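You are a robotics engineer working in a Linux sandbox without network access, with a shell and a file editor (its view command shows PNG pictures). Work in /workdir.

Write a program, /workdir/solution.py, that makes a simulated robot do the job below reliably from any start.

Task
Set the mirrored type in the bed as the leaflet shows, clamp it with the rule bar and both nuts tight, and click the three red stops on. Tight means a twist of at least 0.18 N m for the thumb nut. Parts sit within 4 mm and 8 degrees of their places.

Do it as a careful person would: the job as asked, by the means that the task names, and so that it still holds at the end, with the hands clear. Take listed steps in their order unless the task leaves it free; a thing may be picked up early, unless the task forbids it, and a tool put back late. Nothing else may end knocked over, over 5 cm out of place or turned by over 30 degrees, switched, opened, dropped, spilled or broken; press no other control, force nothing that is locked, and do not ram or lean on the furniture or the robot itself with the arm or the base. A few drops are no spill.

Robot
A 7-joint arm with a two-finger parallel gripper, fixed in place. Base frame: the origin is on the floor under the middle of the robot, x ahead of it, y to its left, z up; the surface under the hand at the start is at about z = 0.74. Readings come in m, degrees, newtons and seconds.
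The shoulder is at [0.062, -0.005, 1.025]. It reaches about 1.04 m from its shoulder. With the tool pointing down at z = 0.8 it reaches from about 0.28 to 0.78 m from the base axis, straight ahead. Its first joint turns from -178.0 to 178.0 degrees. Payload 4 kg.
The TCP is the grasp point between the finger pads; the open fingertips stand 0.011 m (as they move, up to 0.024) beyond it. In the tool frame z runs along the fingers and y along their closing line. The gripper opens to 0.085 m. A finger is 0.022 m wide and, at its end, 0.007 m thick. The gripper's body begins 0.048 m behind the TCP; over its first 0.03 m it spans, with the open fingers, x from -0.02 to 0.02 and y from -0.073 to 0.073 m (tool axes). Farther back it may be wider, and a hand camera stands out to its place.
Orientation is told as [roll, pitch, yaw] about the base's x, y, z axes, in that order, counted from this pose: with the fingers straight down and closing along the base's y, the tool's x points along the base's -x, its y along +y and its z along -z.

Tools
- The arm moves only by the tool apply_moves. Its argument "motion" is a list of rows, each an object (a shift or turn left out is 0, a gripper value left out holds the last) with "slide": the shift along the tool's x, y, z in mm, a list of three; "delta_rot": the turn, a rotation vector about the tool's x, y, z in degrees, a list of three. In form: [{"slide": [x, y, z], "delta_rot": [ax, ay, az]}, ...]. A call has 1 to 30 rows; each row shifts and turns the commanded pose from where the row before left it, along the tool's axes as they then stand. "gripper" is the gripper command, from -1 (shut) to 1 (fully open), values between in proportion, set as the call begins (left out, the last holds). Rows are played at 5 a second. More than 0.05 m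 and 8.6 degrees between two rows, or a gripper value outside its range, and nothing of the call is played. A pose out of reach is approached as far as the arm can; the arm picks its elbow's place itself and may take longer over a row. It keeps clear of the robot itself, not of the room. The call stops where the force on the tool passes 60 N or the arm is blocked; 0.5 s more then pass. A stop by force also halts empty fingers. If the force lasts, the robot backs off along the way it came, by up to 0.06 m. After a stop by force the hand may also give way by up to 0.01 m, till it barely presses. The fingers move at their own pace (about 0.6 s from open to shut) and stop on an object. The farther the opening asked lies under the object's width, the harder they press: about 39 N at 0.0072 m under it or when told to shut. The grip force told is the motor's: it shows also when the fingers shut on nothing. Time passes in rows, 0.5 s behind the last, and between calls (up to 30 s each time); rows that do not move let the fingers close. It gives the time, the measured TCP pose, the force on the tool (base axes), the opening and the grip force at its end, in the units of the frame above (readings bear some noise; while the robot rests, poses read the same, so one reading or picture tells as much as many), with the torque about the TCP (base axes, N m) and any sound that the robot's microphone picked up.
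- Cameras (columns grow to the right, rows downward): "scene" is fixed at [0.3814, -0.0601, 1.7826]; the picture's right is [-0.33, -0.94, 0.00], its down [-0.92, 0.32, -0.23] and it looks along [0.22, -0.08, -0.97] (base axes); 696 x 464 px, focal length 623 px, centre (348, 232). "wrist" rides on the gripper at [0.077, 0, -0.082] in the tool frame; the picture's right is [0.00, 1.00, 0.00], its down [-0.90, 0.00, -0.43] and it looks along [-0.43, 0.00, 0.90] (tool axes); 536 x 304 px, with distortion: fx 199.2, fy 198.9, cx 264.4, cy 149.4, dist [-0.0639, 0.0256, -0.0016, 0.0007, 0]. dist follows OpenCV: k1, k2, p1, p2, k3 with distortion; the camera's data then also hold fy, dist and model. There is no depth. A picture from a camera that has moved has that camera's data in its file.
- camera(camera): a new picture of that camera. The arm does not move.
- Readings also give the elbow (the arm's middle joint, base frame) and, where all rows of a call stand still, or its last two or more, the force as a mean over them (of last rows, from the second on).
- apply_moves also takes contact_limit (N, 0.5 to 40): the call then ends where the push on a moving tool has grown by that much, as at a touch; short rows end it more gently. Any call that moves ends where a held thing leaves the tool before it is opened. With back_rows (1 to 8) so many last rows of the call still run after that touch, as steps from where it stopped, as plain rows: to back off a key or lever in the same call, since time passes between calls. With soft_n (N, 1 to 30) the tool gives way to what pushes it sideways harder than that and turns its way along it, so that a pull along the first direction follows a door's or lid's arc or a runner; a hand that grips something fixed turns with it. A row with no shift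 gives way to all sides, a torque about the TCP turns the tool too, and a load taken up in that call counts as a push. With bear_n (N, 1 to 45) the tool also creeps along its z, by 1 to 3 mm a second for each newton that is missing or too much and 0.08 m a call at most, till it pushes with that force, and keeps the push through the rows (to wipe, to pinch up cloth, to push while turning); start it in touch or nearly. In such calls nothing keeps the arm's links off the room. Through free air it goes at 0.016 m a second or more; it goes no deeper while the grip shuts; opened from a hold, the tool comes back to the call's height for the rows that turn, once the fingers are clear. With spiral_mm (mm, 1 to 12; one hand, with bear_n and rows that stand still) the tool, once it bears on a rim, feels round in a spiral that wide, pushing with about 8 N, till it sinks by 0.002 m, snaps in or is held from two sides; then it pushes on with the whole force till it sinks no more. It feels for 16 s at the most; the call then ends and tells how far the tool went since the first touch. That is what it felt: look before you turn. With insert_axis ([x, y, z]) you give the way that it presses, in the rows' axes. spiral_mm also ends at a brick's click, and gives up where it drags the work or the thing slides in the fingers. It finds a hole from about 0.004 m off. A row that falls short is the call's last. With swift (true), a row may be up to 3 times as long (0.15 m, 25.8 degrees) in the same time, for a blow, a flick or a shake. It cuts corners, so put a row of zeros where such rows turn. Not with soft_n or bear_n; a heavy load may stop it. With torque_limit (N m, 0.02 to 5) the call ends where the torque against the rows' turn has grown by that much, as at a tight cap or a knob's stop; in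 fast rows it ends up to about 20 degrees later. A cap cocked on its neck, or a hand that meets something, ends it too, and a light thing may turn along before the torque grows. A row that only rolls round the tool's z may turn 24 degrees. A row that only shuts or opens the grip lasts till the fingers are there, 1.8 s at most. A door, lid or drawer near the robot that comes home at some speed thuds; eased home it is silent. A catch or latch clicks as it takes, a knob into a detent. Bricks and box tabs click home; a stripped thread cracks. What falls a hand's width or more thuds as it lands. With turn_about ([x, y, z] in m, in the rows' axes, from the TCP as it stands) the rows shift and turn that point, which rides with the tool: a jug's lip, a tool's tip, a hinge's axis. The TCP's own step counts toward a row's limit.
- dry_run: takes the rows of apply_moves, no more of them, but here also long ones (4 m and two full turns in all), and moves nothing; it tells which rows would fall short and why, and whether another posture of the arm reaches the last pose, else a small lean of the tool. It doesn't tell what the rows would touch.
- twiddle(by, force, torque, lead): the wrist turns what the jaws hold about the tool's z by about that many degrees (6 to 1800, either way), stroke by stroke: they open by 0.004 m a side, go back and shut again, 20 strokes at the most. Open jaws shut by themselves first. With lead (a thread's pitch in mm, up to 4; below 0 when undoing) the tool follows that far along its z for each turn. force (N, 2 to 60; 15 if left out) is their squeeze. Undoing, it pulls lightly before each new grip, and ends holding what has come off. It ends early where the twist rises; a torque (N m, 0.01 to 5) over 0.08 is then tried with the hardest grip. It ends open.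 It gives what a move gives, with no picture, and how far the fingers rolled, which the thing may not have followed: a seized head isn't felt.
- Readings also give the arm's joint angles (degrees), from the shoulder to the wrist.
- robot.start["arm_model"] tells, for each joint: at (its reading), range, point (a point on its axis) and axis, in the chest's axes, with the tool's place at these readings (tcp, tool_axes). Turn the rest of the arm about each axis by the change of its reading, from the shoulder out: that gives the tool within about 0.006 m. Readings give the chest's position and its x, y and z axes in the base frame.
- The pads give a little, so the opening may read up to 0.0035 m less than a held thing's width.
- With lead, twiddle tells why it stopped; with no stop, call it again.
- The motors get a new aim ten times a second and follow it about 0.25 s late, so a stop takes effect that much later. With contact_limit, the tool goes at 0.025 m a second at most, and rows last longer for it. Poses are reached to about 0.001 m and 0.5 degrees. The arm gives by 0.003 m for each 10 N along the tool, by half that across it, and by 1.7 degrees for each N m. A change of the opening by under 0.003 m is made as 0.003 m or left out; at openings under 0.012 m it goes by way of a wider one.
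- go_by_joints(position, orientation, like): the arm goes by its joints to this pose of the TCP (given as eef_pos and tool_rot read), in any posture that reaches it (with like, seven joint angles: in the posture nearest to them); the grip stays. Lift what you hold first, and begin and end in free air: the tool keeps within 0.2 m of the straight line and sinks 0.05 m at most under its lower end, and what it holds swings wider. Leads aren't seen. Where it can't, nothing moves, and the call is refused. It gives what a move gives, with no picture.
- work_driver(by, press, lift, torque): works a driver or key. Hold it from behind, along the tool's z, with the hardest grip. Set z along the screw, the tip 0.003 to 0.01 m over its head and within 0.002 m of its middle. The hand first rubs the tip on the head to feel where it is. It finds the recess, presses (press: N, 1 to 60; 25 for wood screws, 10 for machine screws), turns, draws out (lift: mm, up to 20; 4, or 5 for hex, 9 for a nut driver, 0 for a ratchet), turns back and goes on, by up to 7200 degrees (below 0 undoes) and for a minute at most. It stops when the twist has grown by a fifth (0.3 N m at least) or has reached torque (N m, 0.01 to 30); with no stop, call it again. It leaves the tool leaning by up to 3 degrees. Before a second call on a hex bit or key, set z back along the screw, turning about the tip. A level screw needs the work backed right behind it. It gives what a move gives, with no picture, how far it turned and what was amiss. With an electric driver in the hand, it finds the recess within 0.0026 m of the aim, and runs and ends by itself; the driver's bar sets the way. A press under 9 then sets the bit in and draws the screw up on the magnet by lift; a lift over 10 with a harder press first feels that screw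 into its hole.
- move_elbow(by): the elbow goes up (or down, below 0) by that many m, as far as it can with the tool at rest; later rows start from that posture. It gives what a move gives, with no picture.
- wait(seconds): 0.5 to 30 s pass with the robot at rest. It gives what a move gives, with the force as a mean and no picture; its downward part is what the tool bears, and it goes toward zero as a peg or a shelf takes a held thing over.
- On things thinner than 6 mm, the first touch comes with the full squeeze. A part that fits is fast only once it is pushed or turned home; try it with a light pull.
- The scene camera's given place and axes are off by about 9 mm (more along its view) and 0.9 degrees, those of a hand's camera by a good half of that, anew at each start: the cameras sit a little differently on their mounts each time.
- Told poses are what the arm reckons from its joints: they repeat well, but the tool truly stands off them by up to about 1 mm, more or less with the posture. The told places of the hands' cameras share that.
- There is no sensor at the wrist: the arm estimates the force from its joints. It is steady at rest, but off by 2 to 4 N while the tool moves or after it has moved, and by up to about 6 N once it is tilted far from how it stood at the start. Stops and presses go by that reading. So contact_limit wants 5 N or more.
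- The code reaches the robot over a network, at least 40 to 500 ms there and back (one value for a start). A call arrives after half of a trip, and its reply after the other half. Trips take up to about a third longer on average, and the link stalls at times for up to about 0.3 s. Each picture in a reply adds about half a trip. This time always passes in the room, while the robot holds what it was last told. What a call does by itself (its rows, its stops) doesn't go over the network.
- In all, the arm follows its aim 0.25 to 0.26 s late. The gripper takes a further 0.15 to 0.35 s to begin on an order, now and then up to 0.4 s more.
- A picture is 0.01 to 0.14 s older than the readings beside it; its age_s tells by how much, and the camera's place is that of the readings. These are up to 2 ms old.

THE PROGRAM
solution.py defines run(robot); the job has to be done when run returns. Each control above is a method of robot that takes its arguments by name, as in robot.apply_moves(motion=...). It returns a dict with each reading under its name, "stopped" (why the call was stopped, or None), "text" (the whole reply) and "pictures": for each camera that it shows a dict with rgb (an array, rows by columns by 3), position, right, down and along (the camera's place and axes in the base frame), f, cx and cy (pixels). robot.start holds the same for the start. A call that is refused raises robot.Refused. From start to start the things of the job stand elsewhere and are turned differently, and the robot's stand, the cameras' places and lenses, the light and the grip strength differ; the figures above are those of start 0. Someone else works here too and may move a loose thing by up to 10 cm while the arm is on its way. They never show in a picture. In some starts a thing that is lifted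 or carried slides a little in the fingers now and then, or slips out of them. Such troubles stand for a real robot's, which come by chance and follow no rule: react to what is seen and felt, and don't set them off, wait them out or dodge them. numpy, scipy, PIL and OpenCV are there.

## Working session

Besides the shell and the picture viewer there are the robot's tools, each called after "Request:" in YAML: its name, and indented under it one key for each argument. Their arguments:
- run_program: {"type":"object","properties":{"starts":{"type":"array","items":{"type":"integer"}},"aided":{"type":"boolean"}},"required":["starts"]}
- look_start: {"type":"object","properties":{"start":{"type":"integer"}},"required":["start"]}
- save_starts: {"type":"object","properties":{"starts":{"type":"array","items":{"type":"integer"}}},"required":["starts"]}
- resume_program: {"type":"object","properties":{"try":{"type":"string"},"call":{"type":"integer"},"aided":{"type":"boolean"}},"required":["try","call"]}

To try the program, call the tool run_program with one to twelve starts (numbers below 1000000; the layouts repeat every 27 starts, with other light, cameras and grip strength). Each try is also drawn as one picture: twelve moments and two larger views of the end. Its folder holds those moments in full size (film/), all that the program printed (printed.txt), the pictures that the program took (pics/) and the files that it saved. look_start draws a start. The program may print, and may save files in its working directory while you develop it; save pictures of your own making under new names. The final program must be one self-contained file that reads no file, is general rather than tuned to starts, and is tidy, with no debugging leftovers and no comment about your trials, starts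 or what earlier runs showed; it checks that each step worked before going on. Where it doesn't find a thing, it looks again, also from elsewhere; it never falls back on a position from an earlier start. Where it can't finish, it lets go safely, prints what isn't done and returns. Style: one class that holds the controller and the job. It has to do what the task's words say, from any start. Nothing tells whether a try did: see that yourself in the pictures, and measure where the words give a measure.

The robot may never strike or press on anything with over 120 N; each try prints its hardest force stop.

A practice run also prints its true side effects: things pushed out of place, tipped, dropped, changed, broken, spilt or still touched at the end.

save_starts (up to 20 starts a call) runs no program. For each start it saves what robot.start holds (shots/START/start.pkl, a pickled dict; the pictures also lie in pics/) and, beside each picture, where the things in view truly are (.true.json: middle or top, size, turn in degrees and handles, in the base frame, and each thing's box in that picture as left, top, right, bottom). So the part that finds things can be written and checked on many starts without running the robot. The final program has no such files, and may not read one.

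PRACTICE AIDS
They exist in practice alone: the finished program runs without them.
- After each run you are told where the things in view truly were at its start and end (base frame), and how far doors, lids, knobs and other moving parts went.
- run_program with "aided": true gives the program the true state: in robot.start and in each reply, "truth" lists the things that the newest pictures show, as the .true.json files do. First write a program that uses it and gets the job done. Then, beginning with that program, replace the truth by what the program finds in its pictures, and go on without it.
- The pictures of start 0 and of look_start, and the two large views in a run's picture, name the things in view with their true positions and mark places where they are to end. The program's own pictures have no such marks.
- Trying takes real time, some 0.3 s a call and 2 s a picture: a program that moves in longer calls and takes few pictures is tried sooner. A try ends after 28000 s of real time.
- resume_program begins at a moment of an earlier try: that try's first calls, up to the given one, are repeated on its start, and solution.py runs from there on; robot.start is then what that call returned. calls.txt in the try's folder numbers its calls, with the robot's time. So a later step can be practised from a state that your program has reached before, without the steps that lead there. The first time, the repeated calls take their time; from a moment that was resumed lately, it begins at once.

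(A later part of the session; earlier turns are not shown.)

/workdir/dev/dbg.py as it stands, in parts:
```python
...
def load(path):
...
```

Request:
run_program:
  starts: [108,113,115,116,119,121,123,124,126,128,130,131]

```text
start 108: the program ran to its end; ended at 1781 s after 864 calls; force stops 0; side effects: none; picture: runs/020_start108/film.png
truly, at the start (base frame, m): type bed middle [0.553, -0.075, 0.764], turned -90.0 degrees; letter n block middle [0.658, 0.128, 0.761], turned -95.0 degrees; letter i block middle [0.513, 0.2, 0.761], turned -90.0 degrees; letter g block middle [0.673, -0.429, 0.752], turned 68.0 degrees; letter h block middle [0.548, 0.259, 0.757], turned -144.0 degrees; letter t block middle [0.565, 0.13, 0.761], turned -166.0 degrees; star block middle [0.796, 0.094, 0.752], turned 166.0 degrees; letter o block middle [0.447, 0.149, 0.758], turned 55.0 degrees; letter w block middle [0.714, 0.27, 0.752], turned -69.0 degrees; letter l block middle [0.736, 0.192, 0.758], turned 87.0 degrees; moon block middle [0.612, 0.22, 0.761], turned 80.0 degrees; brass rule bar middle [0.7, -0.051, 0.766], turned 88.0 degrees; thumb nut middle [0.51, -0.415, 0.745], turned 35.0 degrees; thumb nut middle [0.629, -0.424, 0.745], turned -3.0 degrees; lay stop middle [0.635, -0.294, 0.756], turned 135.0 degrees; lay stop middle [0.489, -0.278, 0.756], turned 88.0 degrees
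truly, at the end (base frame, m): type bed middle [0.555, -0.075, 0.764], turned -90.0 degrees; letter n block middle [0.591, -0.118, 0.768], turned 90.0 degrees; letter i block middle [0.591, -0.099, 0.768], turned 90.0 degrees; letter g block middle [0.591, -0.08, 0.768], turned -90.0 degrees; letter h block middle [0.591, -0.056, 0.769], turned 90.0 degrees; letter t block middle [0.591, -0.032, 0.769], turned -90.0 degrees; star block middle [0.518, -0.123, 0.768], turned -90.0 degrees; letter o block middle [0.519, -0.101, 0.768], turned 90.0 degrees; letter w block middle [0.519, -0.071, 0.768], turned -90.0 degrees; letter l block middle [0.519, -0.044, 0.769], turned -90.0 degrees; moon block middle [0.519, -0.028, 0.769], turned -90.0 degrees; brass rule bar middle [0.555, -0.075, 0.771], turned -90.0 degrees; thumb nut middle [0.554, -0.167, 0.773], turned 94.0 degrees; thumb nut middle [0.555, 0.017, 0.773], turned 24.0 degrees; lay stop middle [0.482, -0.111, 0.772], turned 65.0 degrees; lay stop middle [0.61, 0.003, 0.772], turned -157.0 degrees
The type is set and clamped, and the stops are on.

start 113: the program ran to its end; ended at 1427 s after 713 calls; force stops 0; side effects: none; picture: runs/020_start113/film.png
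truly, at the start (base frame, m): type bed middle [0.581, 0.186, 0.764], turned 161.0 degrees; letter n block middle [0.567, 0.522, 0.752], turned -119.0 degrees; letter i block middle [0.67, 0.519, 0.752], turned -62.0 degrees; letter g block middle [0.647, 0.023, 0.761], turned -70.0 degrees; letter h block middle [0.699, 0.344, 0.761], turned 30.0 degrees; letter t block middle [0.631, 0.38, 0.761], turned 144.0 degrees; star block middle [0.791, 0.334, 0.757], turned -72.0 degrees; letter o block middle [0.498, 0.34, 0.758], turned 126.0 degrees; letter w block middle [0.693, 0.42, 0.761], turned 167.0 degrees; letter l block middle [0.564, 0.454, 0.761], turned -3.0 degrees; moon block middle [0.509, 0.396, 0.761], turned -125.0 degrees; brass rule bar middle [0.751, 0.175, 0.766], turned -90.0 degrees; thumb nut middle [0.516, 0.014, 0.754], turned -6.0 degrees; thumb nut middle [0.598, -0.118, 0.754], turned 86.0 degrees; lay stop middle [0.703, -0.054, 0.756], turned 140.0 degrees; lay stop middle [0.488, -0.089, 0.747], turned -175.0 degrees
truly, at the end (base frame, m): type bed middle [0.582, 0.187, 0.764], turned 160.0 degrees; letter n block middle [0.529, 0.167, 0.768], turned -20.0 degrees; letter i block middle [0.547, 0.161, 0.768], turned 160.0 degrees; letter g block middle [0.565, 0.154, 0.768], turned 160.0 degrees; letter h block middle [0.588, 0.146, 0.768], turned 160.0 degrees; letter t block middle [0.61, 0.139, 0.769], turned 160.0 degrees; star block middle [0.548, 0.236, 0.768], turned 160.0 degrees; letter o block middle [0.568, 0.229, 0.768], turned -20.0 degrees; letter w block middle [0.597, 0.219, 0.768], turned 160.0 degrees; letter l block middle [0.622, 0.211, 0.769], turned 160.0 degrees; moon block middle [0.639, 0.204, 0.769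], turned 160.0 degrees; brass rule bar middle [0.582, 0.186, 0.771], turned -20.0 degrees; thumb nut middle [0.495, 0.218, 0.773], turned -17.0 degrees; thumb nut middle [0.668, 0.156, 0.773], turned 133.0 degrees; lay stop middle [0.64, 0.243, 0.772], turned -143.0 degrees; lay stop middle [0.637, 0.109, 0.772], turned 91.0 degrees
The type is set and clamped, and the stops are on.

start 115: the program ran to its end; ended at 1640 s after 704 calls; force stops 0; side effects: none; picture: runs/020_start115/film.png
truly, at the start (base frame, m): type bed middle [0.56, 0.031, 0.764], turned 168.0 degrees; letter n block middle [0.708, 0.242, 0.761], turned -65.0 degrees; letter i block middle [0.59, 0.341, 0.761], turned 44.0 degrees; letter g block middle [0.673, -0.25, 0.761], turned -167.0 degrees; letter h block middle [0.544, 0.285, 0.761], turned -98.0 degrees; letter t block middle [0.699, 0.182, 0.761], turned 101.0 degrees; star block middle [0.822, -0.05, 0.752], turned -76.0 degrees; letter o block middle [0.637, 0.193, 0.761], turned 19.0 degrees; letter w block middle [0.755, 0.321, 0.761], turned 56.0 degrees; letter l block middle [0.542, 0.181, 0.761], turned -178.0 degrees; moon block middle [0.548, 0.353, 0.758], turned 0.0 degrees; brass rule bar middle [0.751, 0.025, 0.766], turned -90.0 degrees; thumb nut middle [0.565, -0.131, 0.754], turned 7.0 degrees; thumb nut middle [0.609, -0.118, 0.754], turned -47.0 degrees; lay stop middle [0.497, -0.237, 0.747], turned 162.0 degrees; lay stop middle [0.592, -0.195, 0.756], turned 147.0 degrees
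truly, at the end (base frame, m): type bed middle [0.56, 0.032, 0.764], turned 167.0 degrees; star block middle [0.521, 0.077, 0.768], turned 167.0 degrees; letter o block middle [0.542, 0.072, 0.768], turned -13.0 degrees; letter w block middle [0.572, 0.066, 0.768], turned 167.0 degrees; letter l block middle [0.598, 0.06, 0.769], turned 167.0 degrees; moon block middle [0.614, 0.056, 0.769], turned 167.0 degrees; brass rule bar middle [0.56, 0.031, 0.771], turned -13.0 degrees; thumb nut middle [0.65, 0.011, 0.773], turned -74.0 degrees; thumb nut middle [0.47, 0.052, 0.773], turned -20.0 degrees; lay stop middle [0.497, -0.237, 0.747], turned 162.0 degrees; lay stop middle [0.611, 0.094, 0.772], turned -168.0 degrees; grey work board middle [0.643, 0.025, 0.748], turned -90.0 degrees
Stopped: the third stop could not be taken.
Not done: third stop not in place, third stop not fast

start 116: the program ran to its end; ended at 1597 s after 676 calls; force stops 0; side effects: none; picture: runs/020_start116/film.png
truly, at the start (base frame, m): type bed middle [0.553, 0.025, 0.764], turned -90.0 degrees; letter n block middle [0.741, 0.347, 0.756], turned -162.0 degrees; letter i block middle [0.543, 0.257, 0.761], turned -46.0 degrees; letter g block middle [0.445, -0.217, 0.757], turned 110.0 degrees; letter h block middle [0.692, 0.274, 0.761], turned -27.0 degrees; letter t block middle [0.511, 0.196, 0.761], turned -52.0 degrees; star block middle [0.767, 0.108, 0.752], turned 11.0 degrees; letter o block middle [0.523, 0.359, 0.757], turned -35.0 degrees; letter w block middle [0.662, 0.188, 0.761], turned 36.0 degrees; letter l block middle [0.461, 0.261, 0.761], turned 166.0 degrees; moon block middle [0.658, 0.364, 0.756], turned 33.0 degrees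; brass rule bar middle [0.729, -0.056, 0.763], turned -60.0 degrees; thumb nut middle [0.658, -0.133, 0.754], turned 66.0 degrees; thumb nut middle [0.667, -0.203, 0.754], turned -176.0 degrees; lay stop middle [0.494, -0.191, 0.756], turned -150.0 degrees; lay stop middle [0.599, -0.171, 0.756], turned -132.0 degrees
truly, at the end (base frame, m): type bed middle [0.554, 0.024, 0.764], turned -90.0 degrees; letter n block middle [0.589, -0.019, 0.768], turned 90.0 degrees; letter i block middle [0.59, 0.001, 0.768], turned 90.0 degrees; letter g block middle [0.59, 0.019, 0.768], turned -90.0 degrees; letter h block middle [0.59, 0.044, 0.768], turned -90.0 degrees; letter t block middle [0.59, 0.067, 0.769], turned -90.0 degrees; star block middle [0.518, -0.024, 0.768], turned -90.0 degrees; letter o block middle [0.518, -0.002, 0.768], turned -90.0 degrees; letter w block middle [0.518, 0.029, 0.768], turned -90.0 degrees; letter l block middle [0.518, 0.055, 0.769], turned -90.0 degrees; moon block middle [0.518, 0.072, 0.769], turned -90.0 degrees; brass rule bar middle [0.555, 0.025, 0.771], turned -90.0 degrees; thumb nut middle [0.554, 0.116, 0.773], turned 162.0 degrees; thumb nut middle [0.553, -0.068, 0.773], turned -21.0 degrees; lay stop middle [0.482, -0.011, 0.772], turned -42.0 degrees; lay stop middle [0.482, 0.061, 0.772], turned -25.0 degrees
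The type is set and clamped, and the stops are on.

start 119: the program ran to its end; ended at 1481 s after 805 calls; force stops 0; side effects: none; picture: runs/020_start119/film.png
truly, at the start (base frame, m): type bed middle [0.482, 0.078, 0.764], turned 25.0 degrees; letter n block middle [0.445, 0.239, 0.757], turned -75.0 degrees; letter i block middle [0.709, 0.358, 0.761], turned -119.0 degrees; letter g block middle [0.494, -0.094, 0.761], turned 95.0 degrees; letter h block middle [0.609, 0.239, 0.761], turned 108.0 degrees; letter t block middle [0.666, 0.421, 0.752], turned 177.0 degrees; star block middle [0.76, 0.226, 0.752], turned 175.0 degrees; letter o block middle [0.553, 0.348, 0.761], turned 92.0 degrees; letter w block middle [0.459, 0.298, 0.761], turned 63.0 degrees; letter l block middle [0.614, 0.383, 0.761], turned -121.0 degrees; moon block middle [0.532, 0.423, 0.752], turned -161.0 degrees; brass rule bar middle [0.701, 0.075, 0.766], turned -90.0 degrees; thumb nut middle [0.665, -0.073, 0.754], turned -179.0 degrees; thumb nut middle [0.546, -0.274, 0.745], turned 105.0 degrees; lay stop middle [0.472, -0.165, 0.756], turned 103.0 degrees; lay stop middle [0.651, 0.045, 0.756], turned 11.0 degrees
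truly, at the end (base frame, m): type bed middle [0.483, 0.079, 0.764], turned 24.0 degrees; letter n block middle [0.508, 0.129, 0.768], turned -156.0 degrees; letter i block middle [0.49, 0.121, 0.768], turned -156.0 degrees; letter g block middle [0.473, 0.114, 0.768], turned 24.0 degrees; letter h block middle [0.451, 0.103, 0.768], turned -156.0 degrees; letter t block middle [0.429, 0.094, 0.769], turned 24.0 degrees; star block middle [0.541, 0.066, 0.768], turned 24.0 degrees; letter o block middle [0.522, 0.057, 0.768], turned 24.0 degrees; letter w block middle [0.494, 0.045, 0.768], turned 24.0 degrees; letter l block middle [0.47, 0.033, 0.769], turned 24.0 degrees; moon block middle [0.455, 0.027, 0.769], turned 24.0 degrees; brass rule bar middle [0.483, 0.079, 0.771], turned -156.0 degrees; thumb nut middle [0.399, 0.041, 0.773], turned -92.0 degrees; thumb nut middle [0.567, 0.116, 0.773], turned -64.0 degrees; lay stop middle [0.479, -0.002, 0.772], turned 91.0 degrees; lay stop middle [0.545, 0.027, 0.772], turned 46.0 degrees
The type is set and clamped, and the stops are on.

start 121: the program ran to its end; ended at 1534 s after 675 calls; force stops 0; side effects: none; picture: runs/020_start121/film.png
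truly, at the start (base frame, m): type bed middle [0.486, 0.01, 0.764], turned 83.0 degrees; letter n block middle [0.645, 0.063, 0.761], turned 61.0 degrees; letter i block middle [0.539, 0.304, 0.761], turned 109.0 degrees; letter g block middle [0.561, -0.22, 0.761], turned 43.0 degrees; letter h block middle [0.451, 0.236, 0.759], turned 133.0 degrees; letter t block middle [0.581, 0.194, 0.761], turned -9.0 degrees; star block middle [0.772, 0.158, 0.752], turned 176.0 degrees; letter o block middle [0.535, 0.374, 0.752], turned 140.0 degrees; letter w block middle [0.597, 0.264, 0.761], turned -176.0 degrees; letter l block middle [0.732, 0.372, 0.752], turned -103.0 degrees; moon block middle [0.648, 0.156, 0.761], turned 151.0 degrees; brass rule bar middle [0.701, 0.025, 0.766], turned -90.0 degrees; thumb nut middle [0.683, -0.206, 0.754], turned -11.0 degrees; thumb nut middle [0.65, -0.287, 0.754], turned 47.0 degrees; lay stop middle [0.517, -0.267, 0.756], turned -72.0 degrees; lay stop middle [0.476, -0.216, 0.756], turned -157.0 degrees
truly, at the end (base frame, m): type bed middle [0.487, 0.012, 0.764], turned 82.0 degrees; letter n block middle [0.457, 0.059, 0.768], turned 82.0 degrees; letter i block middle [0.454, 0.04, 0.768], turned -98.0 degrees; letter g block middle [0.452, 0.021, 0.768], turned 82.0 degrees; letter h block middle [0.449, -0.003, 0.768], turned 82.0 degrees; letter t block middle [0.446, -0.027, 0.769], turned 83.0 degrees; star block middle [0.528, 0.055, 0.768], turned 82.0 degrees; letter o block middle [0.526, 0.033, 0.768], turned -98.0 degrees; letter w block middle [0.521, 0.003, 0.768], turned 82.0 degrees; letter l block middle [0.518, -0.023, 0.769], turned 82.0 degrees; moon block middle [0.516, -0.04, 0.769],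 turned 82.0 degrees; brass rule bar middle [0.486, 0.012, 0.771], turned -98.0 degrees; thumb nut middle [0.499, 0.103, 0.773], turned -64.0 degrees; thumb nut middle [0.475, -0.08, 0.773], turned 35.0 degrees; lay stop middle [0.553, -0.034, 0.772], turned -164.0 degrees; lay stop middle [0.422, -0.058, 0.772], turned 6.0 degrees
The type is set and clamped, and the stops are on.

start 123: the program ran to its end; ended at 1489 s after 761 calls; force stops 0; side effects: none; picture: runs/020_start123/film.png
truly, at the start (base frame, m): type bed middle [0.517, 0.113, 0.764], turned -16.0 degrees; letter n block middle [0.651, 0.312, 0.761], turned 15.0 degrees; letter i block middle [0.601, 0.388, 0.761], turned -180.0 degrees; letter g block middle [0.54, -0.055, 0.761], turned -70.0 degrees; letter h block middle [0.727, 0.345, 0.761], turned -62.0 degrees; letter t block middle [0.575, 0.475, 0.751], turned -92.0 degrees; star block middle [0.751, 0.242, 0.752], turned -125.0 degrees; letter o block middle [0.483, 0.308, 0.761], turned 80.0 degrees; letter w block middle [0.699, 0.466, 0.756], turned -99.0 degrees; letter l block middle [0.632, 0.399, 0.761], turned -174.0 degrees; moon block middle [0.581, 0.325, 0.761], turned -84.0 degrees; brass rule bar middle [0.696, 0.069, 0.766], turned 91.0 degrees; thumb nut middle [0.57, -0.129, 0.754], turned -2.0 degrees; thumb nut middle [0.664, -0.161, 0.754], turned 144.0 degrees; lay stop middle [0.51, -0.179, 0.756], turned 147.0 degrees; lay stop middle [0.661, -0.215, 0.747], turned 87.0 degrees
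truly, at the end (base frame, m): type bed middle [0.518, 0.113, 0.764], turned -16.0 degrees; letter n block middle [0.57, 0.135, 0.768], turned -16.0 degrees; letter i block middle [0.551, 0.141, 0.768], turned 164.0 degrees; letter g block middle [0.533, 0.146, 0.768], turned -16.0 degrees; letter h block middle [0.51, 0.153, 0.768], turned 164.0 degrees; letter t block middle [0.487, 0.16, 0.769], turned -16.0 degrees; star block middle [0.554, 0.065, 0.768], turned -16.0 degrees; letter o block middle [0.534, 0.072, 0.768], turned -16.0 degrees; letter w block middle [0.504, 0.08, 0.768], turned -16.0 degrees; letter l block middle [0.479, 0.087, 0.769], turned -16.0 degrees; moon block middle [0.462, 0.092, 0.769], turned -16.0 degrees; brass rule bar middle [0.519, 0.114, 0.771], turned -16.0 degrees; thumb nut middle [0.43, 0.139, 0.773], turned 83.0 degrees; thumb nut middle [0.606, 0.087, 0.773], turned -15.0 degrees; lay stop middle [0.463, 0.054, 0.772], turned 70.0 degrees; lay stop middle [0.532, 0.034, 0.772], turned -19.0 degrees
The type is set and clamped, and the stops are on.

start 124: the program ran to its end; ended at 1485 s after 763 calls; force stops 0; side effects: none; picture: runs/020_start124/film.png
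truly, at the start (base frame, m): type bed middle [0.512, 0.125, 0.764], turned 179.0 degrees; letter n block middle [0.659, 0.249, 0.761], turned -2.0 degrees; letter i block middle [0.664, 0.188, 0.761], turned -19.0 degrees; letter g block middle [0.563, -0.133, 0.761], turned -10.0 degrees; letter h block middle [0.494, 0.422, 0.752], turned -47.0 degrees; letter t block middle [0.705, 0.315, 0.761], turned -60.0 degrees; star block middle [0.72, 0.233, 0.761], turned 55.0 degrees; letter o block middle [0.743, 0.37, 0.756], turned 172.0 degrees; letter w block middle [0.672, 0.417, 0.756], turned -156.0 degrees; letter l block middle [0.586, 0.425, 0.752], turned -167.0 degrees; moon block middle [0.479, 0.305, 0.761], turned -99.0 degrees; brass rule bar middle [0.703, -0.023, 0.764], turned -74.0 degrees; thumb nut middle [0.614, -0.041, 0.754], turned -80.0 degrees; thumb nut middle [0.587, -0.239, 0.754], turned 102.0 degrees; lay stop middle [0.603, 0.004, 0.756], turned -129.0 degrees; lay stop middle [0.715, -0.158, 0.756], turned -163.0 degrees
truly, at the end (base frame, m): type bed middle [0.512, 0.125, 0.764], turned 179.0 degrees; letter n block middle [0.468, 0.09, 0.768], turned -1.0 degrees; letter i block middle [0.488, 0.09, 0.768], turned -1.0 degrees; letter g block middle [0.506, 0.089, 0.768], turned 179.0 degrees; letter h block middle [0.531, 0.089, 0.768], turned 179.0 degrees; letter t block middle [0.554, 0.088, 0.769], turned 178.0 degrees; star block middle [0.465, 0.162, 0.768], turned 179.0 degrees; letter o block middle [0.486, 0.161, 0.768], turned -1.0 degrees; letter w block middle [0.517, 0.161, 0.768], turned 179.0 degrees; letter l block middle [0.543, 0.16, 0.769], turned 179.0 degrees; moon block middle [0.561, 0.16, 0.769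], turned 179.0 degrees; brass rule bar middle [0.512, 0.125, 0.771], turned -2.0 degrees; thumb nut middle [0.42, 0.127, 0.773], turned -88.0 degrees; thumb nut middle [0.604, 0.123, 0.773], turned -177.0 degrees; lay stop middle [0.589, 0.068, 0.772], turned -67.0 degrees; lay stop middle [0.478, 0.198, 0.772], turned 155.0 degrees
The type is set and clamped, and the stops are on.

start 126: the program ran to its end; ended at 1805 s after 752 calls; force stops 0; side effects: none; picture: runs/020_start126/film.png
truly, at the start (base frame, m): type bed middle [0.541, 0.115, 0.764], turned 84.0 degrees; letter n block middle [0.545, 0.392, 0.761], turned -29.0 degrees; letter i block middle [0.509, 0.467, 0.752], turned 84.0 degrees; letter g block middle [0.578, -0.165, 0.761], turned 135.0 degrees; letter h block middle [0.759, 0.428, 0.752], turned -13.0 degrees; letter t block middle [0.473, 0.369, 0.761], turned -80.0 degrees; star block middle [0.711, 0.324, 0.761], turned -110.0 degrees; letter o block middle [0.527, 0.32, 0.761], turned 67.0 degrees; letter w block middle [0.678, 0.405, 0.761], turned -90.0 degrees; letter l block middle [0.592, 0.473, 0.752], turned 161.0 degrees; moon block middle [0.618, 0.396, 0.761], turned 63.0 degrees; brass rule bar middle [0.701, 0.125, 0.766], turned -90.0 degrees; thumb nut middle [0.587, -0.036, 0.754], turned -176.0 degrees; thumb nut middle [0.461, -0.088, 0.754], turned 89.0 degrees; lay stop middle [0.42, -0.051, 0.747], turned -11.0 degrees; lay stop middle [0.644, -0.045, 0.756], turned 71.0 degrees
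truly, at the end (base frame, m): type bed middle [0.542, 0.116, 0.764], turned 84.0 degrees; letter n block middle [0.511, 0.163, 0.768], turned 84.0 degrees; letter i block middle [0.508, 0.143, 0.768], turned -96.0 degrees; letter g block middle [0.506, 0.125, 0.768], turned 84.0 degrees; letter h block middle [0.504, 0.101, 0.768], turned -96.0 degrees; letter t block middle [0.502, 0.077, 0.768], turned 84.0 degrees; star block middle [0.582, 0.16, 0.768], turned 84.0 degrees; letter o block middle [0.58, 0.138, 0.768], turned -96.0 degrees; letter w block middle [0.577, 0.108, 0.768], turned 84.0 degrees; letter l block middle [0.574, 0.081, 0.769], turned 84.0 degrees; moon block middle [0.572, 0.065, 0.769], turned 84.0 degrees; brass rule bar middle [0.541, 0.116, 0.771], turned -96.0 degrees; thumb nut middle [0.532, 0.024, 0.773], turned -163.0 degrees; thumb nut middle [0.552, 0.207, 0.773], turned -77.0 degrees; lay stop middle [0.617, 0.144, 0.772], turned -30.0 degrees; lay stop middle [0.609, 0.072, 0.772], turned -130.0 degrees
The type is set and clamped, and the stops are on.

start 128: the program ran to its end; ended at 1822 s after 785 calls; force stops 0; side effects: none; picture: runs/020_start128/film.png
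truly, at the start (base frame, m): type bed middle [0.553, 0.025, 0.764], turned -90.0 degrees; letter n block middle [0.668, 0.361, 0.757], turned 12.0 degrees; letter i block middle [0.46, 0.214, 0.761], turned -158.0 degrees; letter g block middle [0.464, -0.188, 0.761], turned 80.0 degrees; letter h block middle [0.665, 0.213, 0.761], turned 31.0 degrees; letter t block middle [0.493, 0.351, 0.759], turned 149.0 degrees; star block middle [0.774, 0.139, 0.752], turned 110.0 degrees; letter o block middle [0.604, 0.271, 0.761], turned -139.0 degrees; letter w block middle [0.678, 0.305, 0.761], turned -90.0 degrees; letter l block middle [0.576, 0.374, 0.752], turned -146.0 degrees; moon block middle [0.52, 0.219, 0.761], turned -115.0 degrees; brass rule bar middle [0.765, -0.094, 0.749], turned -100.0 degrees; thumb nut middle [0.637, -0.318, 0.745], turned 82.0 degrees; thumb nut middle [0.545, -0.315, 0.745], turned 43.0 degrees; lay stop middle [0.676, -0.322, 0.747], turned 12.0 degrees; lay stop middle [0.667, -0.15, 0.756], turned 174.0 degrees
truly, at the end (base frame, m): type bed middle [0.553, 0.024, 0.764], turned -90.0 degrees; letter n block middle [0.59, -0.019, 0.768], turned 90.0 degrees; letter i block middle [0.59, 0.001, 0.768], turned -90.0 degrees; letter g block middle [0.59, 0.019, 0.768], turned -90.0 degrees; letter h block middle [0.589, 0.044, 0.769], turned -90.0 degrees; letter t block middle [0.59, 0.068, 0.769], turned -90.0 degrees; star block middle [0.518, -0.023, 0.768], turned -90.0 degrees; letter o block middle [0.518, -0.002, 0.768], turned -90.0 degrees; letter w block middle [0.518, 0.029, 0.768], turned -90.0 degrees; letter l block middle [0.518, 0.055, 0.769], turned -90.0 degrees; moon block middle [0.518, 0.072, 0.769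], turned -90.0 degrees; brass rule bar middle [0.554, 0.024, 0.771], turned 90.0 degrees; thumb nut middle [0.553, -0.068, 0.773], turned 118.0 degrees; thumb nut middle [0.554, 0.116, 0.773], turned 159.0 degrees; lay stop middle [0.609, 0.102, 0.772], turned 162.0 degrees; lay stop middle [0.482, 0.061, 0.772], turned 167.0 degrees
The type is set and clamped, and the stops are on.

start 130: the program ran to its end; ended at 1962 s after 862 calls; force stops 0; side effects: pressed on wallx- with the arm or base; picture: runs/020_start130/film.png
truly, at the start (base frame, m): type bed middle [0.553, 0.225, 0.764], turned -90.0 degrees; letter n block middle [0.574, 0.564, 0.757], turned 124.0 degrees; letter i block middle [0.452, 0.44, 0.759], turned 91.0 degrees; letter g block middle [0.614, 0.074, 0.761], turned 101.0 degrees; letter h block middle [0.65, 0.417, 0.761], turned -143.0 degrees; letter t block middle [0.431, 0.381, 0.751], turned -9.0 degrees; star block middle [0.786, 0.444, 0.752], turned 57.0 degrees; letter o block middle [0.502, 0.498, 0.761], turned -151.0 degrees; letter w block middle [0.713, 0.517, 0.761], turned 129.0 degrees; letter l block middle [0.495, 0.574, 0.749], turned -36.0 degrees; moon block middle [0.59, 0.449, 0.761], turned -48.0 degrees; brass rule bar middle [0.701, 0.225, 0.766], turned -90.0 degrees; thumb nut middle [0.556, -0.01, 0.754], turned -94.0 degrees; thumb nut middle [0.537, -0.085, 0.754], turned 157.0 degrees; lay stop middle [0.668, -0.019, 0.756], turned -119.0 degrees; lay stop middle [0.488, -0.065, 0.756], turned 133.0 degrees
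truly, at the end (base frame, m): type bed middle [0.554, 0.225, 0.764], turned -90.0 degrees; letter n block middle [0.589, 0.182, 0.768], turned 90.0 degrees; letter i block middle [0.59, 0.201, 0.768], turned 90.0 degrees; letter g block middle [0.59, 0.22, 0.768], turned -90.0 degrees; letter h block middle [0.59, 0.244, 0.769], turned -90.0 degrees; letter t block middle [0.59, 0.268, 0.769], turned -90.0 degrees; star block middle [0.518, 0.177, 0.768], turned -90.0 degrees; letter o block middle [0.518, 0.198, 0.768], turned 90.0 degrees; letter w block middle [0.518, 0.229, 0.769], turned -90.0 degrees; letter l block middle [0.518, 0.255, 0.769], turned -90.0 degrees; moon block middle [0.518, 0.272, 0.769], turned -90.0 degrees; brass rule bar middle [0.555, 0.225, 0.771], turned 90.0 degrees; thumb nut middle [0.554, 0.133, 0.773], turned -53.0 degrees; thumb nut middle [0.554, 0.317, 0.773], turned -49.0 degrees; lay stop middle [0.482, 0.261, 0.772], turned -47.0 degrees; lay stop middle [0.609, 0.303, 0.772], turned -111.0 degrees
The type is set and clamped, and the stops are on.

start 131: the program ran to its end; ended at 2004 s after 1059 calls; force stops 0; side effects: none; picture: runs/020_start131/film.png
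truly, at the start (base frame, m): type bed middle [0.57, -0.028, 0.764], turned -86.0 degrees; letter n block middle [0.679, 0.255, 0.761], turned 161.0 degrees; letter i block middle [0.717, 0.326, 0.761], turned -11.0 degrees; letter g block middle [0.561, -0.231, 0.761], turned 16.0 degrees; letter h block middle [0.551, 0.219, 0.759], turned -94.0 degrees; letter t block middle [0.676, 0.182, 0.761], turned -147.0 degrees; star block middle [0.897, 0.009, 0.752], turned 0.0 degrees; letter o block middle [0.666, 0.361, 0.757], turned -110.0 degrees; letter w block middle [0.717, 0.064, 0.761], turned 89.0 degrees; letter l block middle [0.598, 0.175, 0.761], turned 106.0 degrees; moon block middle [0.808, 0.247, 0.761], turned -36.0 degrees; brass rule bar middle [0.807, 0.037, 0.766], turned 110.0 degrees; thumb nut middle [0.756, -0.186, 0.754], turned -85.0 degrees; thumb nut middle [0.651, -0.186, 0.754], turned -6.0 degrees; lay stop middle [0.694, 0.013, 0.756], turned 164.0 degrees; lay stop middle [0.669, -0.229, 0.756], turned -141.0 degrees
truly, at the end (base frame, m): type bed middle [0.571, -0.028, 0.764], turned -86.0 degrees; letter n block middle [0.609, -0.068, 0.768], turned -86.0 degrees; letter i block middle [0.608, -0.049, 0.768], turned -86.0 degrees; letter g block middle [0.607, -0.03, 0.768], turned -86.0 degrees; letter h block middle [0.605, -0.006, 0.768], turned -86.0 degrees; letter t block middle [0.604, 0.018, 0.769], turned -86.0 degrees; star block middle [0.538, -0.078, 0.768], turned -86.0 degrees; letter o block middle [0.537, -0.056, 0.768], turned 94.0 degrees; letter w block middle [0.535, -0.026, 0.768], turned -86.0 degrees; letter l block middle [0.533, 0.001, 0.769], turned -86.0 degrees; moon block middle [0.532,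 0.017, 0.769], turned -86.0 degrees; brass rule bar middle [0.571, -0.028, 0.771], turned 94.0 degrees; thumb nut middle [0.577, -0.119, 0.773], turned 71.0 degrees; thumb nut middle [0.564, 0.064, 0.773], turned -15.0 degrees; lay stop middle [0.496, 0.003, 0.773], turned -93.0 degrees; lay stop middle [0.62, 0.054, 0.772], turned -55.0 degrees
Not done: second stop not fast, third stop not fast
```

```bash
cd /workdir/runs; F() { grep -v '^peak\|^locate\|^closed\|^twiddle\|^sits\|^bed \|^held\|^put\|^calib\|^leaflet\|^sweep\|^survey\|^bar \|^doubt' | sed 's/np.float[0-9]*//g; s/array//' | cut -c1-150; }; echo 115; sed -n '/DONE second stop/,$p' 020_start115/dbg.txt | F | head -50; echo 131;  sed -n '/DONE tight/,$p' 020_start131/dbg.txt | grep -v '^peak\|^sits [A-Zsmr][ toua]'| sed 's/np.float[0-9]*//g; s/array//' | cut -c1-150 | head -120
```

```text
115
DONE second stop 1456.3
bore 0.7484787 -0.08637333 stop [ 497.5 -236.8  746.7] y-22 t90 p5.7 s0.71 m0.00 n133
regrasp third stop None
seek third stop [ 497.46 -236.85  740.01]
bore 0.74203956 -0.031750202 stop [ 497.7 -236.7  746.6] y158 t90 p6.9 s0.81 m0.00 n135
regrasp third stop None
seek third stop [ 497.74 -236.74  740.01]
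bore 0.7419461 -0.0670954 stop [ 497.5 -236.7  746.6] y-24 t90 p6.9 s0.80 m0.00 n135
regrasp third stop None
seek third stop [ 497.52 -236.68  740.01]
bore 0.7171823 -0.031782627 stop [ 497.4 -237.   746.5] y-21 t90 p6.7 s0.79 m0.00 n136
regrasp third stop None
seek third stop [ 497.38 -236.96  740.01]
bore -0.07493305 0.72076285 stop [ 497.5 -236.8  746.5] y163 t90 p6.6 s0.78 m0.00 n134
regrasp third stop None
seek third stop [ 497.47 -236.8   740.01]
bore 0.73946464 -0.08578622 stop [ 497.9 -236.6  746.5] y155 t90 p7.1 s0.82 m0.00 n134
regrasp third stop None
131
DONE tight 1513.1
bed [-0.05 -0.82 -0.08  0.17 -0.02  0.17] 0.62 434
sits first nut [ 0.04  0.24 -0.58 -0.18  0.01  0.15] nut [ 576.1 -119.8  772.2] y64 t0 p5.9 s0.70 m0.08 n153
sits second nut [ 0.08 -0.34 -0.02  0.66 -0.81  0.64] nut [562.8  63.2 772.2] y5 t1 p6.8 s0.72 m0.13 n186
bore -0.07337797 0.48196644 stop [ 669.5 -230.1  755.2] y144 t88 p6.4 s0.77 m0.00 n132
regrasp first stop ((0.9), 13.8, (2.0), ([ 538., -264.,  746.]), (90.0))
hover first stop [-0.51 -0.41 -0.15  0.39  1.95 -0.15] 0 stop [ 669.2 -230.5  755. ] y-70 t90 p4.6 s0.74 m0.00 n66
closed [-0.17 -0.08 -0.05 -0.1  -0.04 -0.08] 14.1 13.8
held [-0.6  -0.03  0.67  1.27  0.18  0.5 ] stop [ 527.6 -260.7  774.9] y67 t90 p4.5 s0.73 m0.00 n66
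put -0.4 [ 0.8 -0.3 -1. ]
regrasp first stop ((4.2), 13.8, (30.0), ([ 528., -260.,  739.]), (0.0))
hover first stop [ 0.43 -2.4  -1.18 -0.48 -0.67 -0.07] 0 stop [ 528.5 -262.9  746.2] y165 t91 p4.7 s0.75 m0.00 n66
closed [ 0.01  0.97 -1.03  0.2   0.1  -0.  ] 13.6 13.8
held [ 1.67  0.86 -2.08  2.59 -3.75  0.33] stop [ 527.5 -260.6  777.5] y-179 t5 p3.8 s0.66 m0.00 n63
put -0.3 [-0.4 -3.6  1.9]
hover first stop [ 2.42 -0.74  0.15 -0.33  0.12 -0.58] 0 stop [ 525.4 -259.6  749.4] y179 t0 p3.8 s0.65 m0.00 n67
closed [-0.15  0.74 -0.13 -0.1   0.2   0.  ] 13.6 13.8
held [-0.92 -0.48 -1.28  0.06 -1.21 -0.1 ] stop [ 526.7 -260.6  778. ] y40 t1 p3.5 s0.65 m0.00 n53
put -0.9 [ 1.  -1.2  0. ]
hover first stop [ 0.47  0.3  -0.65 -0.56  0.08 -0.24] 0 stop [ 527.9 -259.7  748.6] y40 t1 p4.2 s0.70 m0.00 n66
closed [-0.2   0.38 -0.33  0.1   0.    0.1 ] 13.6 13.8
held [ 2.17  0.36 -3.78 -0.06  2.47 -0.  ] stop [618.4  51.6 789.9] y-86 t2 p3.1 s0.60 m0.00 n56
bed [ 0.02  0.66  0.03  0.    0.   -0.05] 0.46 173
lowered 7.4 [-0.56  0.04 -7.34  0.2   0.15 -0.1 ] [ 1.8 -2.   0.5]
spiral [-2.89 -0.35  2.28 -0.7   0.15 -0.  ] stopped in row 3: it sank and bears again, or is held from two sides; the commanded pose is now the measu
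press None 2 [-0.5 -0.5  4.1] [-78.36  54.99  31.1 ] 13.6
press None 4 [-1.5 -0.5  7.2] [-78.43  55.4   30.8 ] 13.6
press None 6 [-1.  -1.5  9.8] [-78.42  55.6   30.7 ] 13.6
press None 8 [-1.9 -1.5 12.7] [-78.41  55.7   30.5 ] 13.6
press snap 10 [-4.1 -0.6 16. ] [-78.14  55.28  29.6 ] 13.6
sits first stop [ 0.7   0.42 -0.43  0.1  -0.56  0.09] stop [619.3  53.1 769.6] y-86 t1 p4.3 s0.71 m0.00 n67
DONE first stop 1682.1
bore 0.0092945695 0.50500166 stop [694.1  11.8 755.2] y174 t89 p6.8 s0.80 m0.00 n135
regrasp second stop ((3.9), 13.8, (31.0), ([588., 205., 748.]), (0.0))
hover second stop [-0.63  0.21 -0.79 -0.38 -0.73 -0.07] 0 stop [694.2  11.  754.4] y77 t92 p4.8 s0.78 m0.00 n63
closed [-0.13  0.28  0.45  0.12  0.12  0.03] 13.6 13.8
held [-0.64 -0.27 -0.95 -0.53 -0.56 -0.5 ] stop [588.3 204.8 787.1] y180 t1 p3.4 s0.63 m0.00 n55
put -0.5 [-0.8 -3.5  2.7]
hover second stop [ 2.44  0.22  0.14 -0.26  0.66 -0.08] 0 stop [585.6 204.8 758.4] y180 t1 p4.5 s0.73 m0.00 n67
closed [-0.05  0.07  0.27 -0.1   0.1   0.2 ] 13.6 13.8
held [-2.9  -0.42 -3.81  0.09 -3.03 -0.  ] stop [491.6   1.2 792.5] y4 t3 p3.1 s0.60 m0.00 n55
bed [-0.01 -0.62  0.01 -0.   -0.   -0.02] 0.45 118
lowered -0.6 [-1.67 -0.22  0.66 -0.02 -0.11  0.09] [-0.8 -1.   2.4]
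press None 2 [-1.6 -1.9  6.2] [-36.7  -69.37  32.31] 13.6
press None 4 [-1.6 -1.1 10.2] [-36.7  -69.37  32.31] 13.6
press None 6 [-2.7 -1.1 14.3] [-36.7  -69.27  32.21] 13.6
press None 8 [-3.5 -1.1 18.1] [-36.66 -68.77  32.12] 13.6
press None 10 [-1.9 -0.8 19.9] [-36.87 -67.55  30.92] 13.6
press None 12 [-1.3 -1.1 21.9] [-36.94 -67.04  30.32] 13.6
press None 14 [-0.7 -0.2 23.4] [-36.57 -66.07  29.82] 13.6
sits second stop [-0.46  0.21 -0.47 -0.86 -0.14  0.13] stop [494.6   2.8 771.6] y4 t1 p4.7 s0.75 m0.00 n66
press None 2 [ 0.3 -0.9 -1.4] [-35.89 -71.37  47.81] 0.0
press None 4 [ 1.1 -1.   1.2] [-35.96 -70.87  46.71] 0.0
press None 6 [ 1.1 -0.5  2.6] [-35.7  -71.38  45.31] 0.0
press None 8 [-0.3  0.8  2.5] [-35.59 -71.09  43.31] 0.0
press None 10 [-1.3 -0.5  2.5] [-35.95 -71.86  41.21] 0.0
press None 12 [-0.2 -1.1  3.3] [-36.18 -72.14  39.91] 0.0
press None 14 [-1.9 -0.3  8. ] [-36.16 -71.94  39.71] 0.0
press None 16 [-2.9 -0.4 12.2] [-36.26 -71.83  39.61] 0.0
press None 18 [-3.2 -1.3 16.1] [-36.36 -71.92  39.41] 0.0
press None 20 [-4.6 -0.7 18.8] [-36.14 -71.64  39.21] 0.0
press None 22 [-5.7 -0.7 22.9] [-36.04 -71.54  39.11] 0.0
press None 24 [-6.1 -1.6 27. ] [-36.14 -71.63  38.91] 0.0
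press None 26 [-7.9 -0.7 31.6] [-36.04 -71.54  38.81] 0.0
press None 28 [-9.2 -0.9 35.9] [-36.35 -71.72  38.71] 0.0
press None 30 [-10.4  -1.   40.2] [-36.35 -71.72  38.71] 0.0
sits second stop [-0.98 -0.2  -0.16 -0.46 -0.29  0.1 ] stop [494.1   2.2 770.4] y4 t1 p4.9 s0.78 m0.00 n66
DONE second stop 1784.8
bore 0.031015754 0.5521298 stop [ 637.3 -325.5  746.1] y116 t90 p6.9 s0.81 m0.00 n133
regrasp third stop ((0.9), 13.8, (0.0), ([ 586., -250.,  755.]), (90.0))
hover third stop [-0.74 -0.54  0.15 -0.05 -1.19  0.28] 0 stop [ 637.3 -325.   745.1] y-1 t91 p4.8 s0.77 m0.00 n66
closed [-0.4   0.5  -0.14  0.2   0.22 -0.  ] 13.6 13.8
held [-0.7   0.71 -1.    1.2  -1.11 -0.06] stop [ 586.9 -258.6  783.5] y-70 t91 p3.8 s0.70 m0.00 n51
put -0.8 [-0.6 -0.1  0. ]
regrasp third stop ((4.1), 13.8, (30.0), ([ 588., -260.,  748.]), (0.0))
hover third stop [-1.07 -0.18 -0.41 -0.69 -0.31  0.05] 0 stop [ 588.3 -260.1  753.8] y-90 t90 p4.8 s0.78 m0.00 n61
closed [ 0.13 -0.11 -0.18 -0.15 -0.2   0.09] 13.6 13.8
dropped third stop 0.0 stopped in row 15: the held thing left the tool; the commanded pose is now the measured one
seek third stop [ 587.35 -266.81  739.03]
bore 0.0048592687 0.54150987 stop [ 599.6 -260.2  755.1] y-100 t89 p7.0 s0.81 m0.00 n135
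regrasp third stop ((0.9), 13.8, (1.0), ([ 586., -250.,  755.]), (90.0))
hover third stop [-0.04 -0.04  0.13 -0.14 -1.29  0.19] 0 stop [ 599.7 -260.2  754.8] y-14 t92 p4.6 s0.75 m0.00 n63
closed [ 0.18 -0.07 -0.11 -0.1   0.03  0.11] 13.6 13.8
held [-0.72  0.67 -0.71  0.33 -0.5   0.15] stop [ 587.6 -260.3  784.4] y-65 t91 p4.0 s0.72 m0.00 n50
put -0.8 [-0.4  1.1  0.2]
regrasp third stop ((4.0), 13.8, (30.0), ([ 588., -260.,  748.]), (0.0))
hover third stop [-0.56 -0.58 -0.86 -0.59 -0.29  0.06] 0 stop [ 588.2 -258.9  754.3] y-92 t90 p4.8 s0.78 m0.00 n63
closed [ 0.76  0.13 -0.43  0.25  0.2   0.26] 13.6 13.8
held [-0.87 -0.27 -1.06 -1.27  0.03 -0.15] stop [ 589.2 -259.9  786.7] y160 t1 p3.7 s0.65 m0.00 n60
put -0.6 [-0.7 -2.8  4. ]
hover third stop [ 1.14  0.08 -0.48  1.62  1.01  0.14] 0 stop [ 586.9 -260.2  757.8] y160 t2 p4.1 s0.72 m0.00 n53
closed [-0.33 -0.06  0.37  0.1  -0.1  -0.3 ] 14.1 13.8
held [-0.31 -0.18 -0.32  0.01 -0.21  0.  ] stop [500.2 -69.5 795.3] y4 t1 p3.6 s0.62 m0.00 n66
bed [ 0.01  0.51 -0.04  0.   -0.   -0.04] 0.39 80
lowered 0.0 [-0.34 -0.26 -0.02  0.1  -0.04  0.18] [0.7 1.1 3. ]
press None 2 [-0.4  0.   5. ] [ 35.68 -72.48  27.89] 14.1
press None 4 [-1.5 -2.5  4.1] [ 35.75 -72.78  25.89] 14.1
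press None 6 [-2.  -0.9  4.5] [ 35.51 -73.16  23.79] 14.1
press None 8 [-2.8  0.1  6.3] [ 35.7  -73.37  23.18] 14.1
press None 10 [-2.4  0.   9.2] [ 35.59 -73.46  22.38] 14.1
press None 12 [-3.7  0.2 14.6] [ 35.59 -73.36  22.28] 14.1
press None 14 [-5.   0.3 18.8] [ 35.69 -73.37  22.28] 14.1
press None 16 [-6.   0.3 22.4] [ 35.7  -73.27  22.18] 14.1
sits third stop [ 0.67  0.89 -0.74 -0.32  0.3   0.01] stop [501.2 -68.3 771.5] y4 t1 p4.6 s0.74 m0.00 n66
press None 2 [ 0.5  0.3 -0.2] [ 35.9  -71.74  47.79] 0.0
press None 4 [ 1.6 -0.2  2. ] [ 35.99 -71.85  46.49] 0.0
press None 6 [ 0.2 -0.1  3.3] [ 35.88 -71.94  45.49] 0.0
press None 8 [-0.5  0.2  2.8] [ 36.14 -72.35  43.69] 0.0
press None 10 [-0.8 -1.5  4.1] [ 35.61 -72.71  41.19] 0.0
press None 12 [-1.3 -0.4  5.8] [ 36.   -72.74  40.39] 0.0
press None 14 [-2.4 -0.7  8.8] [ 36.   -72.73  39.49] 0.0
press None 16 [-3.9  0.2 12.4] [ 36.32 -72.56  39.48] 0.0
press None 18 [-4.3  0.  16. ] [ 36.21 -72.65  39.39] 0.0
press None 20 [-5.4 -0.5 20.1] [ 36.21 -72.55  39.29] 0.0
press None 22 [-6.7 -0.1 24.2] [ 36.31 -72.56  39.18] 0.0
press None 24 [-7.7  0.2 29.6] [ 36.41 -72.56  39.18] 0.0
press None 26 [-8.8  0.1 33.1] [ 36.41 -72.56  39.08] 0.0
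press None 28 [-10.2   0.2  37. ] [ 36.39 -72.86  38.88] 0.0
press None 30 [-11.2   0.5  39.6] [ 36.77 -73.19  38.18] 0.0
sits third stop [ 0.03  0.41 -0.47 -0.25 -0.57  0.01] stop [500.4 -68.9 770.3] y4 t1 p4.8 s0.77 m0.00 n66
```

```bash
cd /workdir/runs/020_start130; ls; head -5 calls.txt | cut -c1-250; grep -c . calls.txt; awk '{print $3}' calls.txt | sort | uniq -c; grep -n 'go_by' calls.txt | cut -c1-220; grep 'DONE\|regrasp\|no way\|missed' dbg.txt | sed 's/np.float[0-9]*//g; s/array//' | cut -c1-120
```

```text
calls.txt
dbg.txt
film
film.png
log.pkl
pics
printed.txt
solution.py
1 0.3 s dry_run
2 7.2 s apply_moves
3 9.9 s apply_moves
4 12.0 s move_elbow
5 12.4 s camera
862
    862 s
regrasp N ((2.5), 25.8, (30.0), ([397., 525., 739.]), (0.0))
DONE N 291.2
DONE I 330.8
DONE G 372.9
regrasp H ((1.6), 32, (14.0), ([397., 480., 739.]), (0.0))
DONE H 442.5
regrasp T ((3.0), 32, (61.0), ([397., 435., 739.]), (0.0))
DONE T 518.7
regrasp star ((1.7), 32, (31.0), ([397., 435., 739.]), (0.0))
DONE star 594.7
DONE O 635.7
regrasp W ((2.3), 34.0, (31.0), ([412., 450., 739.]), (0.0))
DONE W 707.0
regrasp L ((2.5), 32, (14.0), ([407., 474., 748.]), (90.0))
regrasp L ((2.9), 32, (30.0), ([397., 465., 739.]), (0.0))
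DONE L 815.8
DONE moon 861.1
DONE rule bar 924.9
DONE first nut 1107.2
DONE second nut 1292.2
DONE tight 1501.3
regrasp first stop ((3.6), 13.8, (29.0), ([ 487., -120.,  739.]), (0.0))
regrasp first stop ((4.0), 13.8, (31.0), ([ 472., -165.,  739.]), (0.0))
DONE first stop 1733.1
regrasp second stop ((1.0), 13.8, (0.0), ([621., -70., 754.]), (90.0))
regrasp second stop ((3.6), 13.8, (30.0), ([622., -60., 747.]), (0.0))
DONE second stop 1854.6
regrasp third stop ((3.6), 13.8, (30.0), ([517.,  -0., 747.]), (0.0))
DONE third stop 1940.0
```

View /workdir/runs/020_start130/film.png

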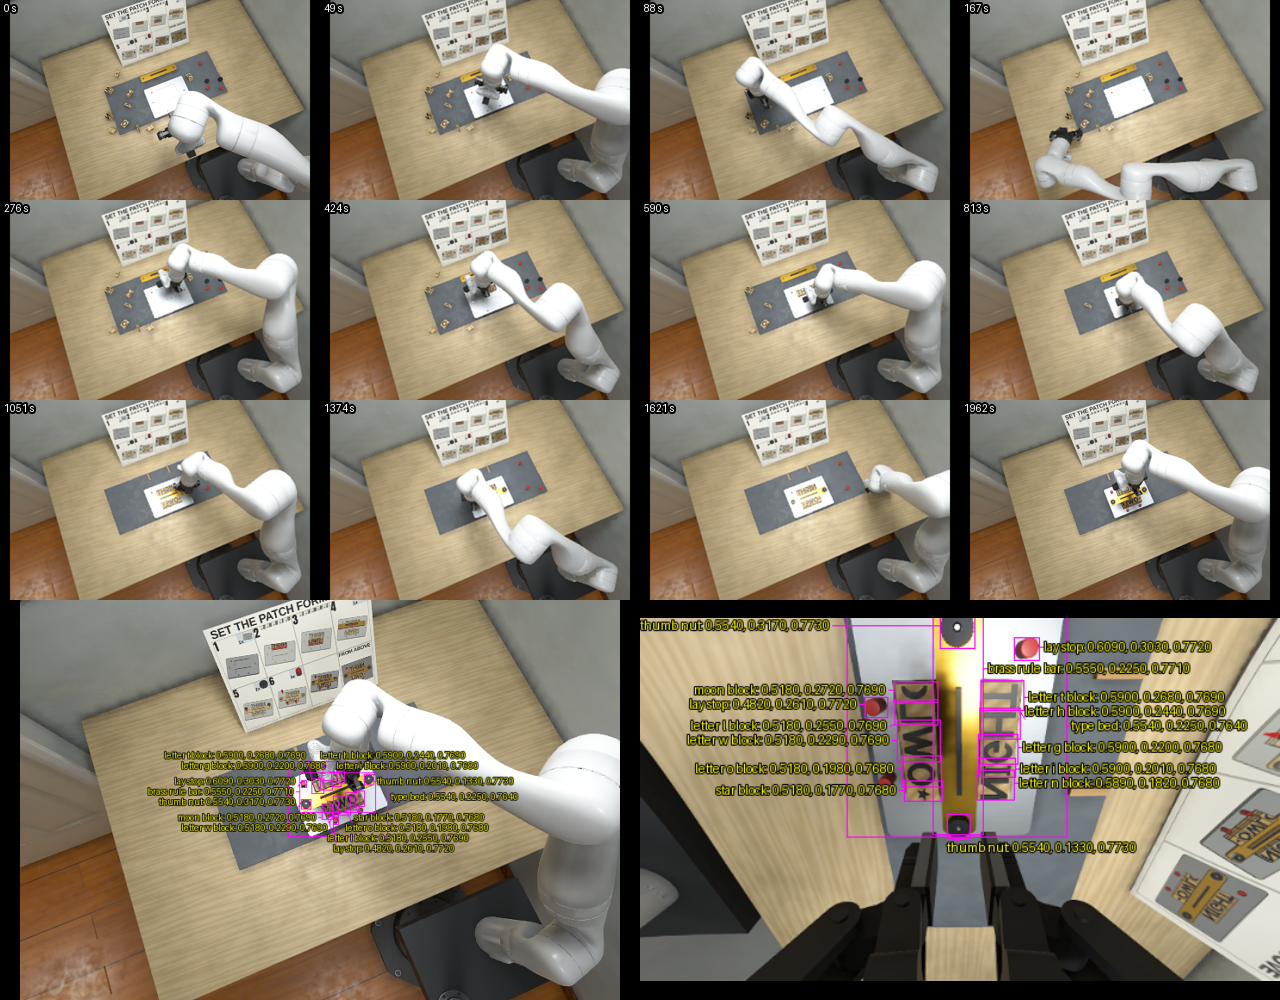

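```bash
cd /workdir/runs/020_start130; awk '{print $4}' calls.txt | sort | uniq -c; grep -n 'stop\|block' calls.txt | cut -c1-150 | head -30; ls film | head -20; ls pics | wc -l; ls pics | head -5
```

```text
    559 apply_moves
    134 camera
    129 dry_run
     28 move_elbow
     12 twiddle
00_0s.png
01_49s.png
02_88s.png
03_167s.png
04_276s.png
05_424s.png
06_590s.png
07_813s.png
08_1051s.png
09_1374s.png
10_1621s.png
11_1962s.png
272
000_scene.json
000_scene.png
000_wrist.json
000_wrist.png
006_wrist.json
```

```bash
cd /workdir/runs/020_start130; cat pics/006_wrist.json | head -c 600; echo; python - <<'E'
import json,glob,numpy as np
np.set_printoptions(suppress=True,precision=2)
R=[]
for f in sorted(glob.glob('pics/*_wrist.json')):
    j=json.load(open(f)); R.append((f[5:8],np.array(j['position']),np.array(j['along'])))
for k,name in ((1,'y'),(0,'x')):
    print(name)
    for r in sorted(R,key=lambda r:-(r[1]-0.25*r[2])[k])[:6]: print(r[0],r[1],r[2])
print('minx'); 
for r in sorted(R,key=lambda r:(r[1]-0.25*r[2])[0])[:4]: print(r[0],r[1],r[2])
E
```

```text
{"position": [0.6001, -0.2183, 1.1154], "right": [-1.0, 0.002, 0.0015], "down": [0.0025, 0.8818, 0.4716], "along": [-0.0005, 0.4716, -0.8818], "f": 199.2, "cx": 264.4, "cy": 149.4, "fy": 198.9, "dist": [-0.0639, 0.0256, -0.0016, 0.0007, 0], "model": "radial", "age_s": 0.091}
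y
112 [0.48 0.62 0.88] [ 0.14 -0.45 -0.88]
116 [0.4  0.61 0.84] [ 0.79 -0.31 -0.53]
080 [0.57 0.66 0.95] [-0.04 -0.12 -0.99]
162 [0.44 0.59 0.9 ] [-0.21 -0.37 -0.9 ]
450 [0.37 0.54 0.86] [ 0.33 -0.57 -0.76]
140 [0.56 0.61 0.91] [ 0.16 -0.27 -0.95]
x
803 [ 0.74 -0.06  0.9 ] [-0.55  0.27 -0.79]
807 [ 0.74 -0.05  0.9 ] [-0.39  0.18 -0.9 ]
326 [0.78 0.43 0.92] [ 0.04  0.08 -1.  ]
019 [0.64 0.15 0.96] [-0.47  0.4  -0.79]
027 [0.64 0.29 0.97] [-0.47 -0.39 -0.79]
683 [0.6  0.03 0.85] [-0.62 -0.53 -0.58]
minx
123 [0.34 0.4  0.86] [ 0.72 -0.15 -0.67]
000 [0.28 0.29 1.15] [ 0.43  0.   -0.9 ]
128 [0.35 0.31 0.84] [ 0.67  0.52 -0.53]
283 [0.34 0.36 0.89] [ 0.56  0.13 -0.82]
```

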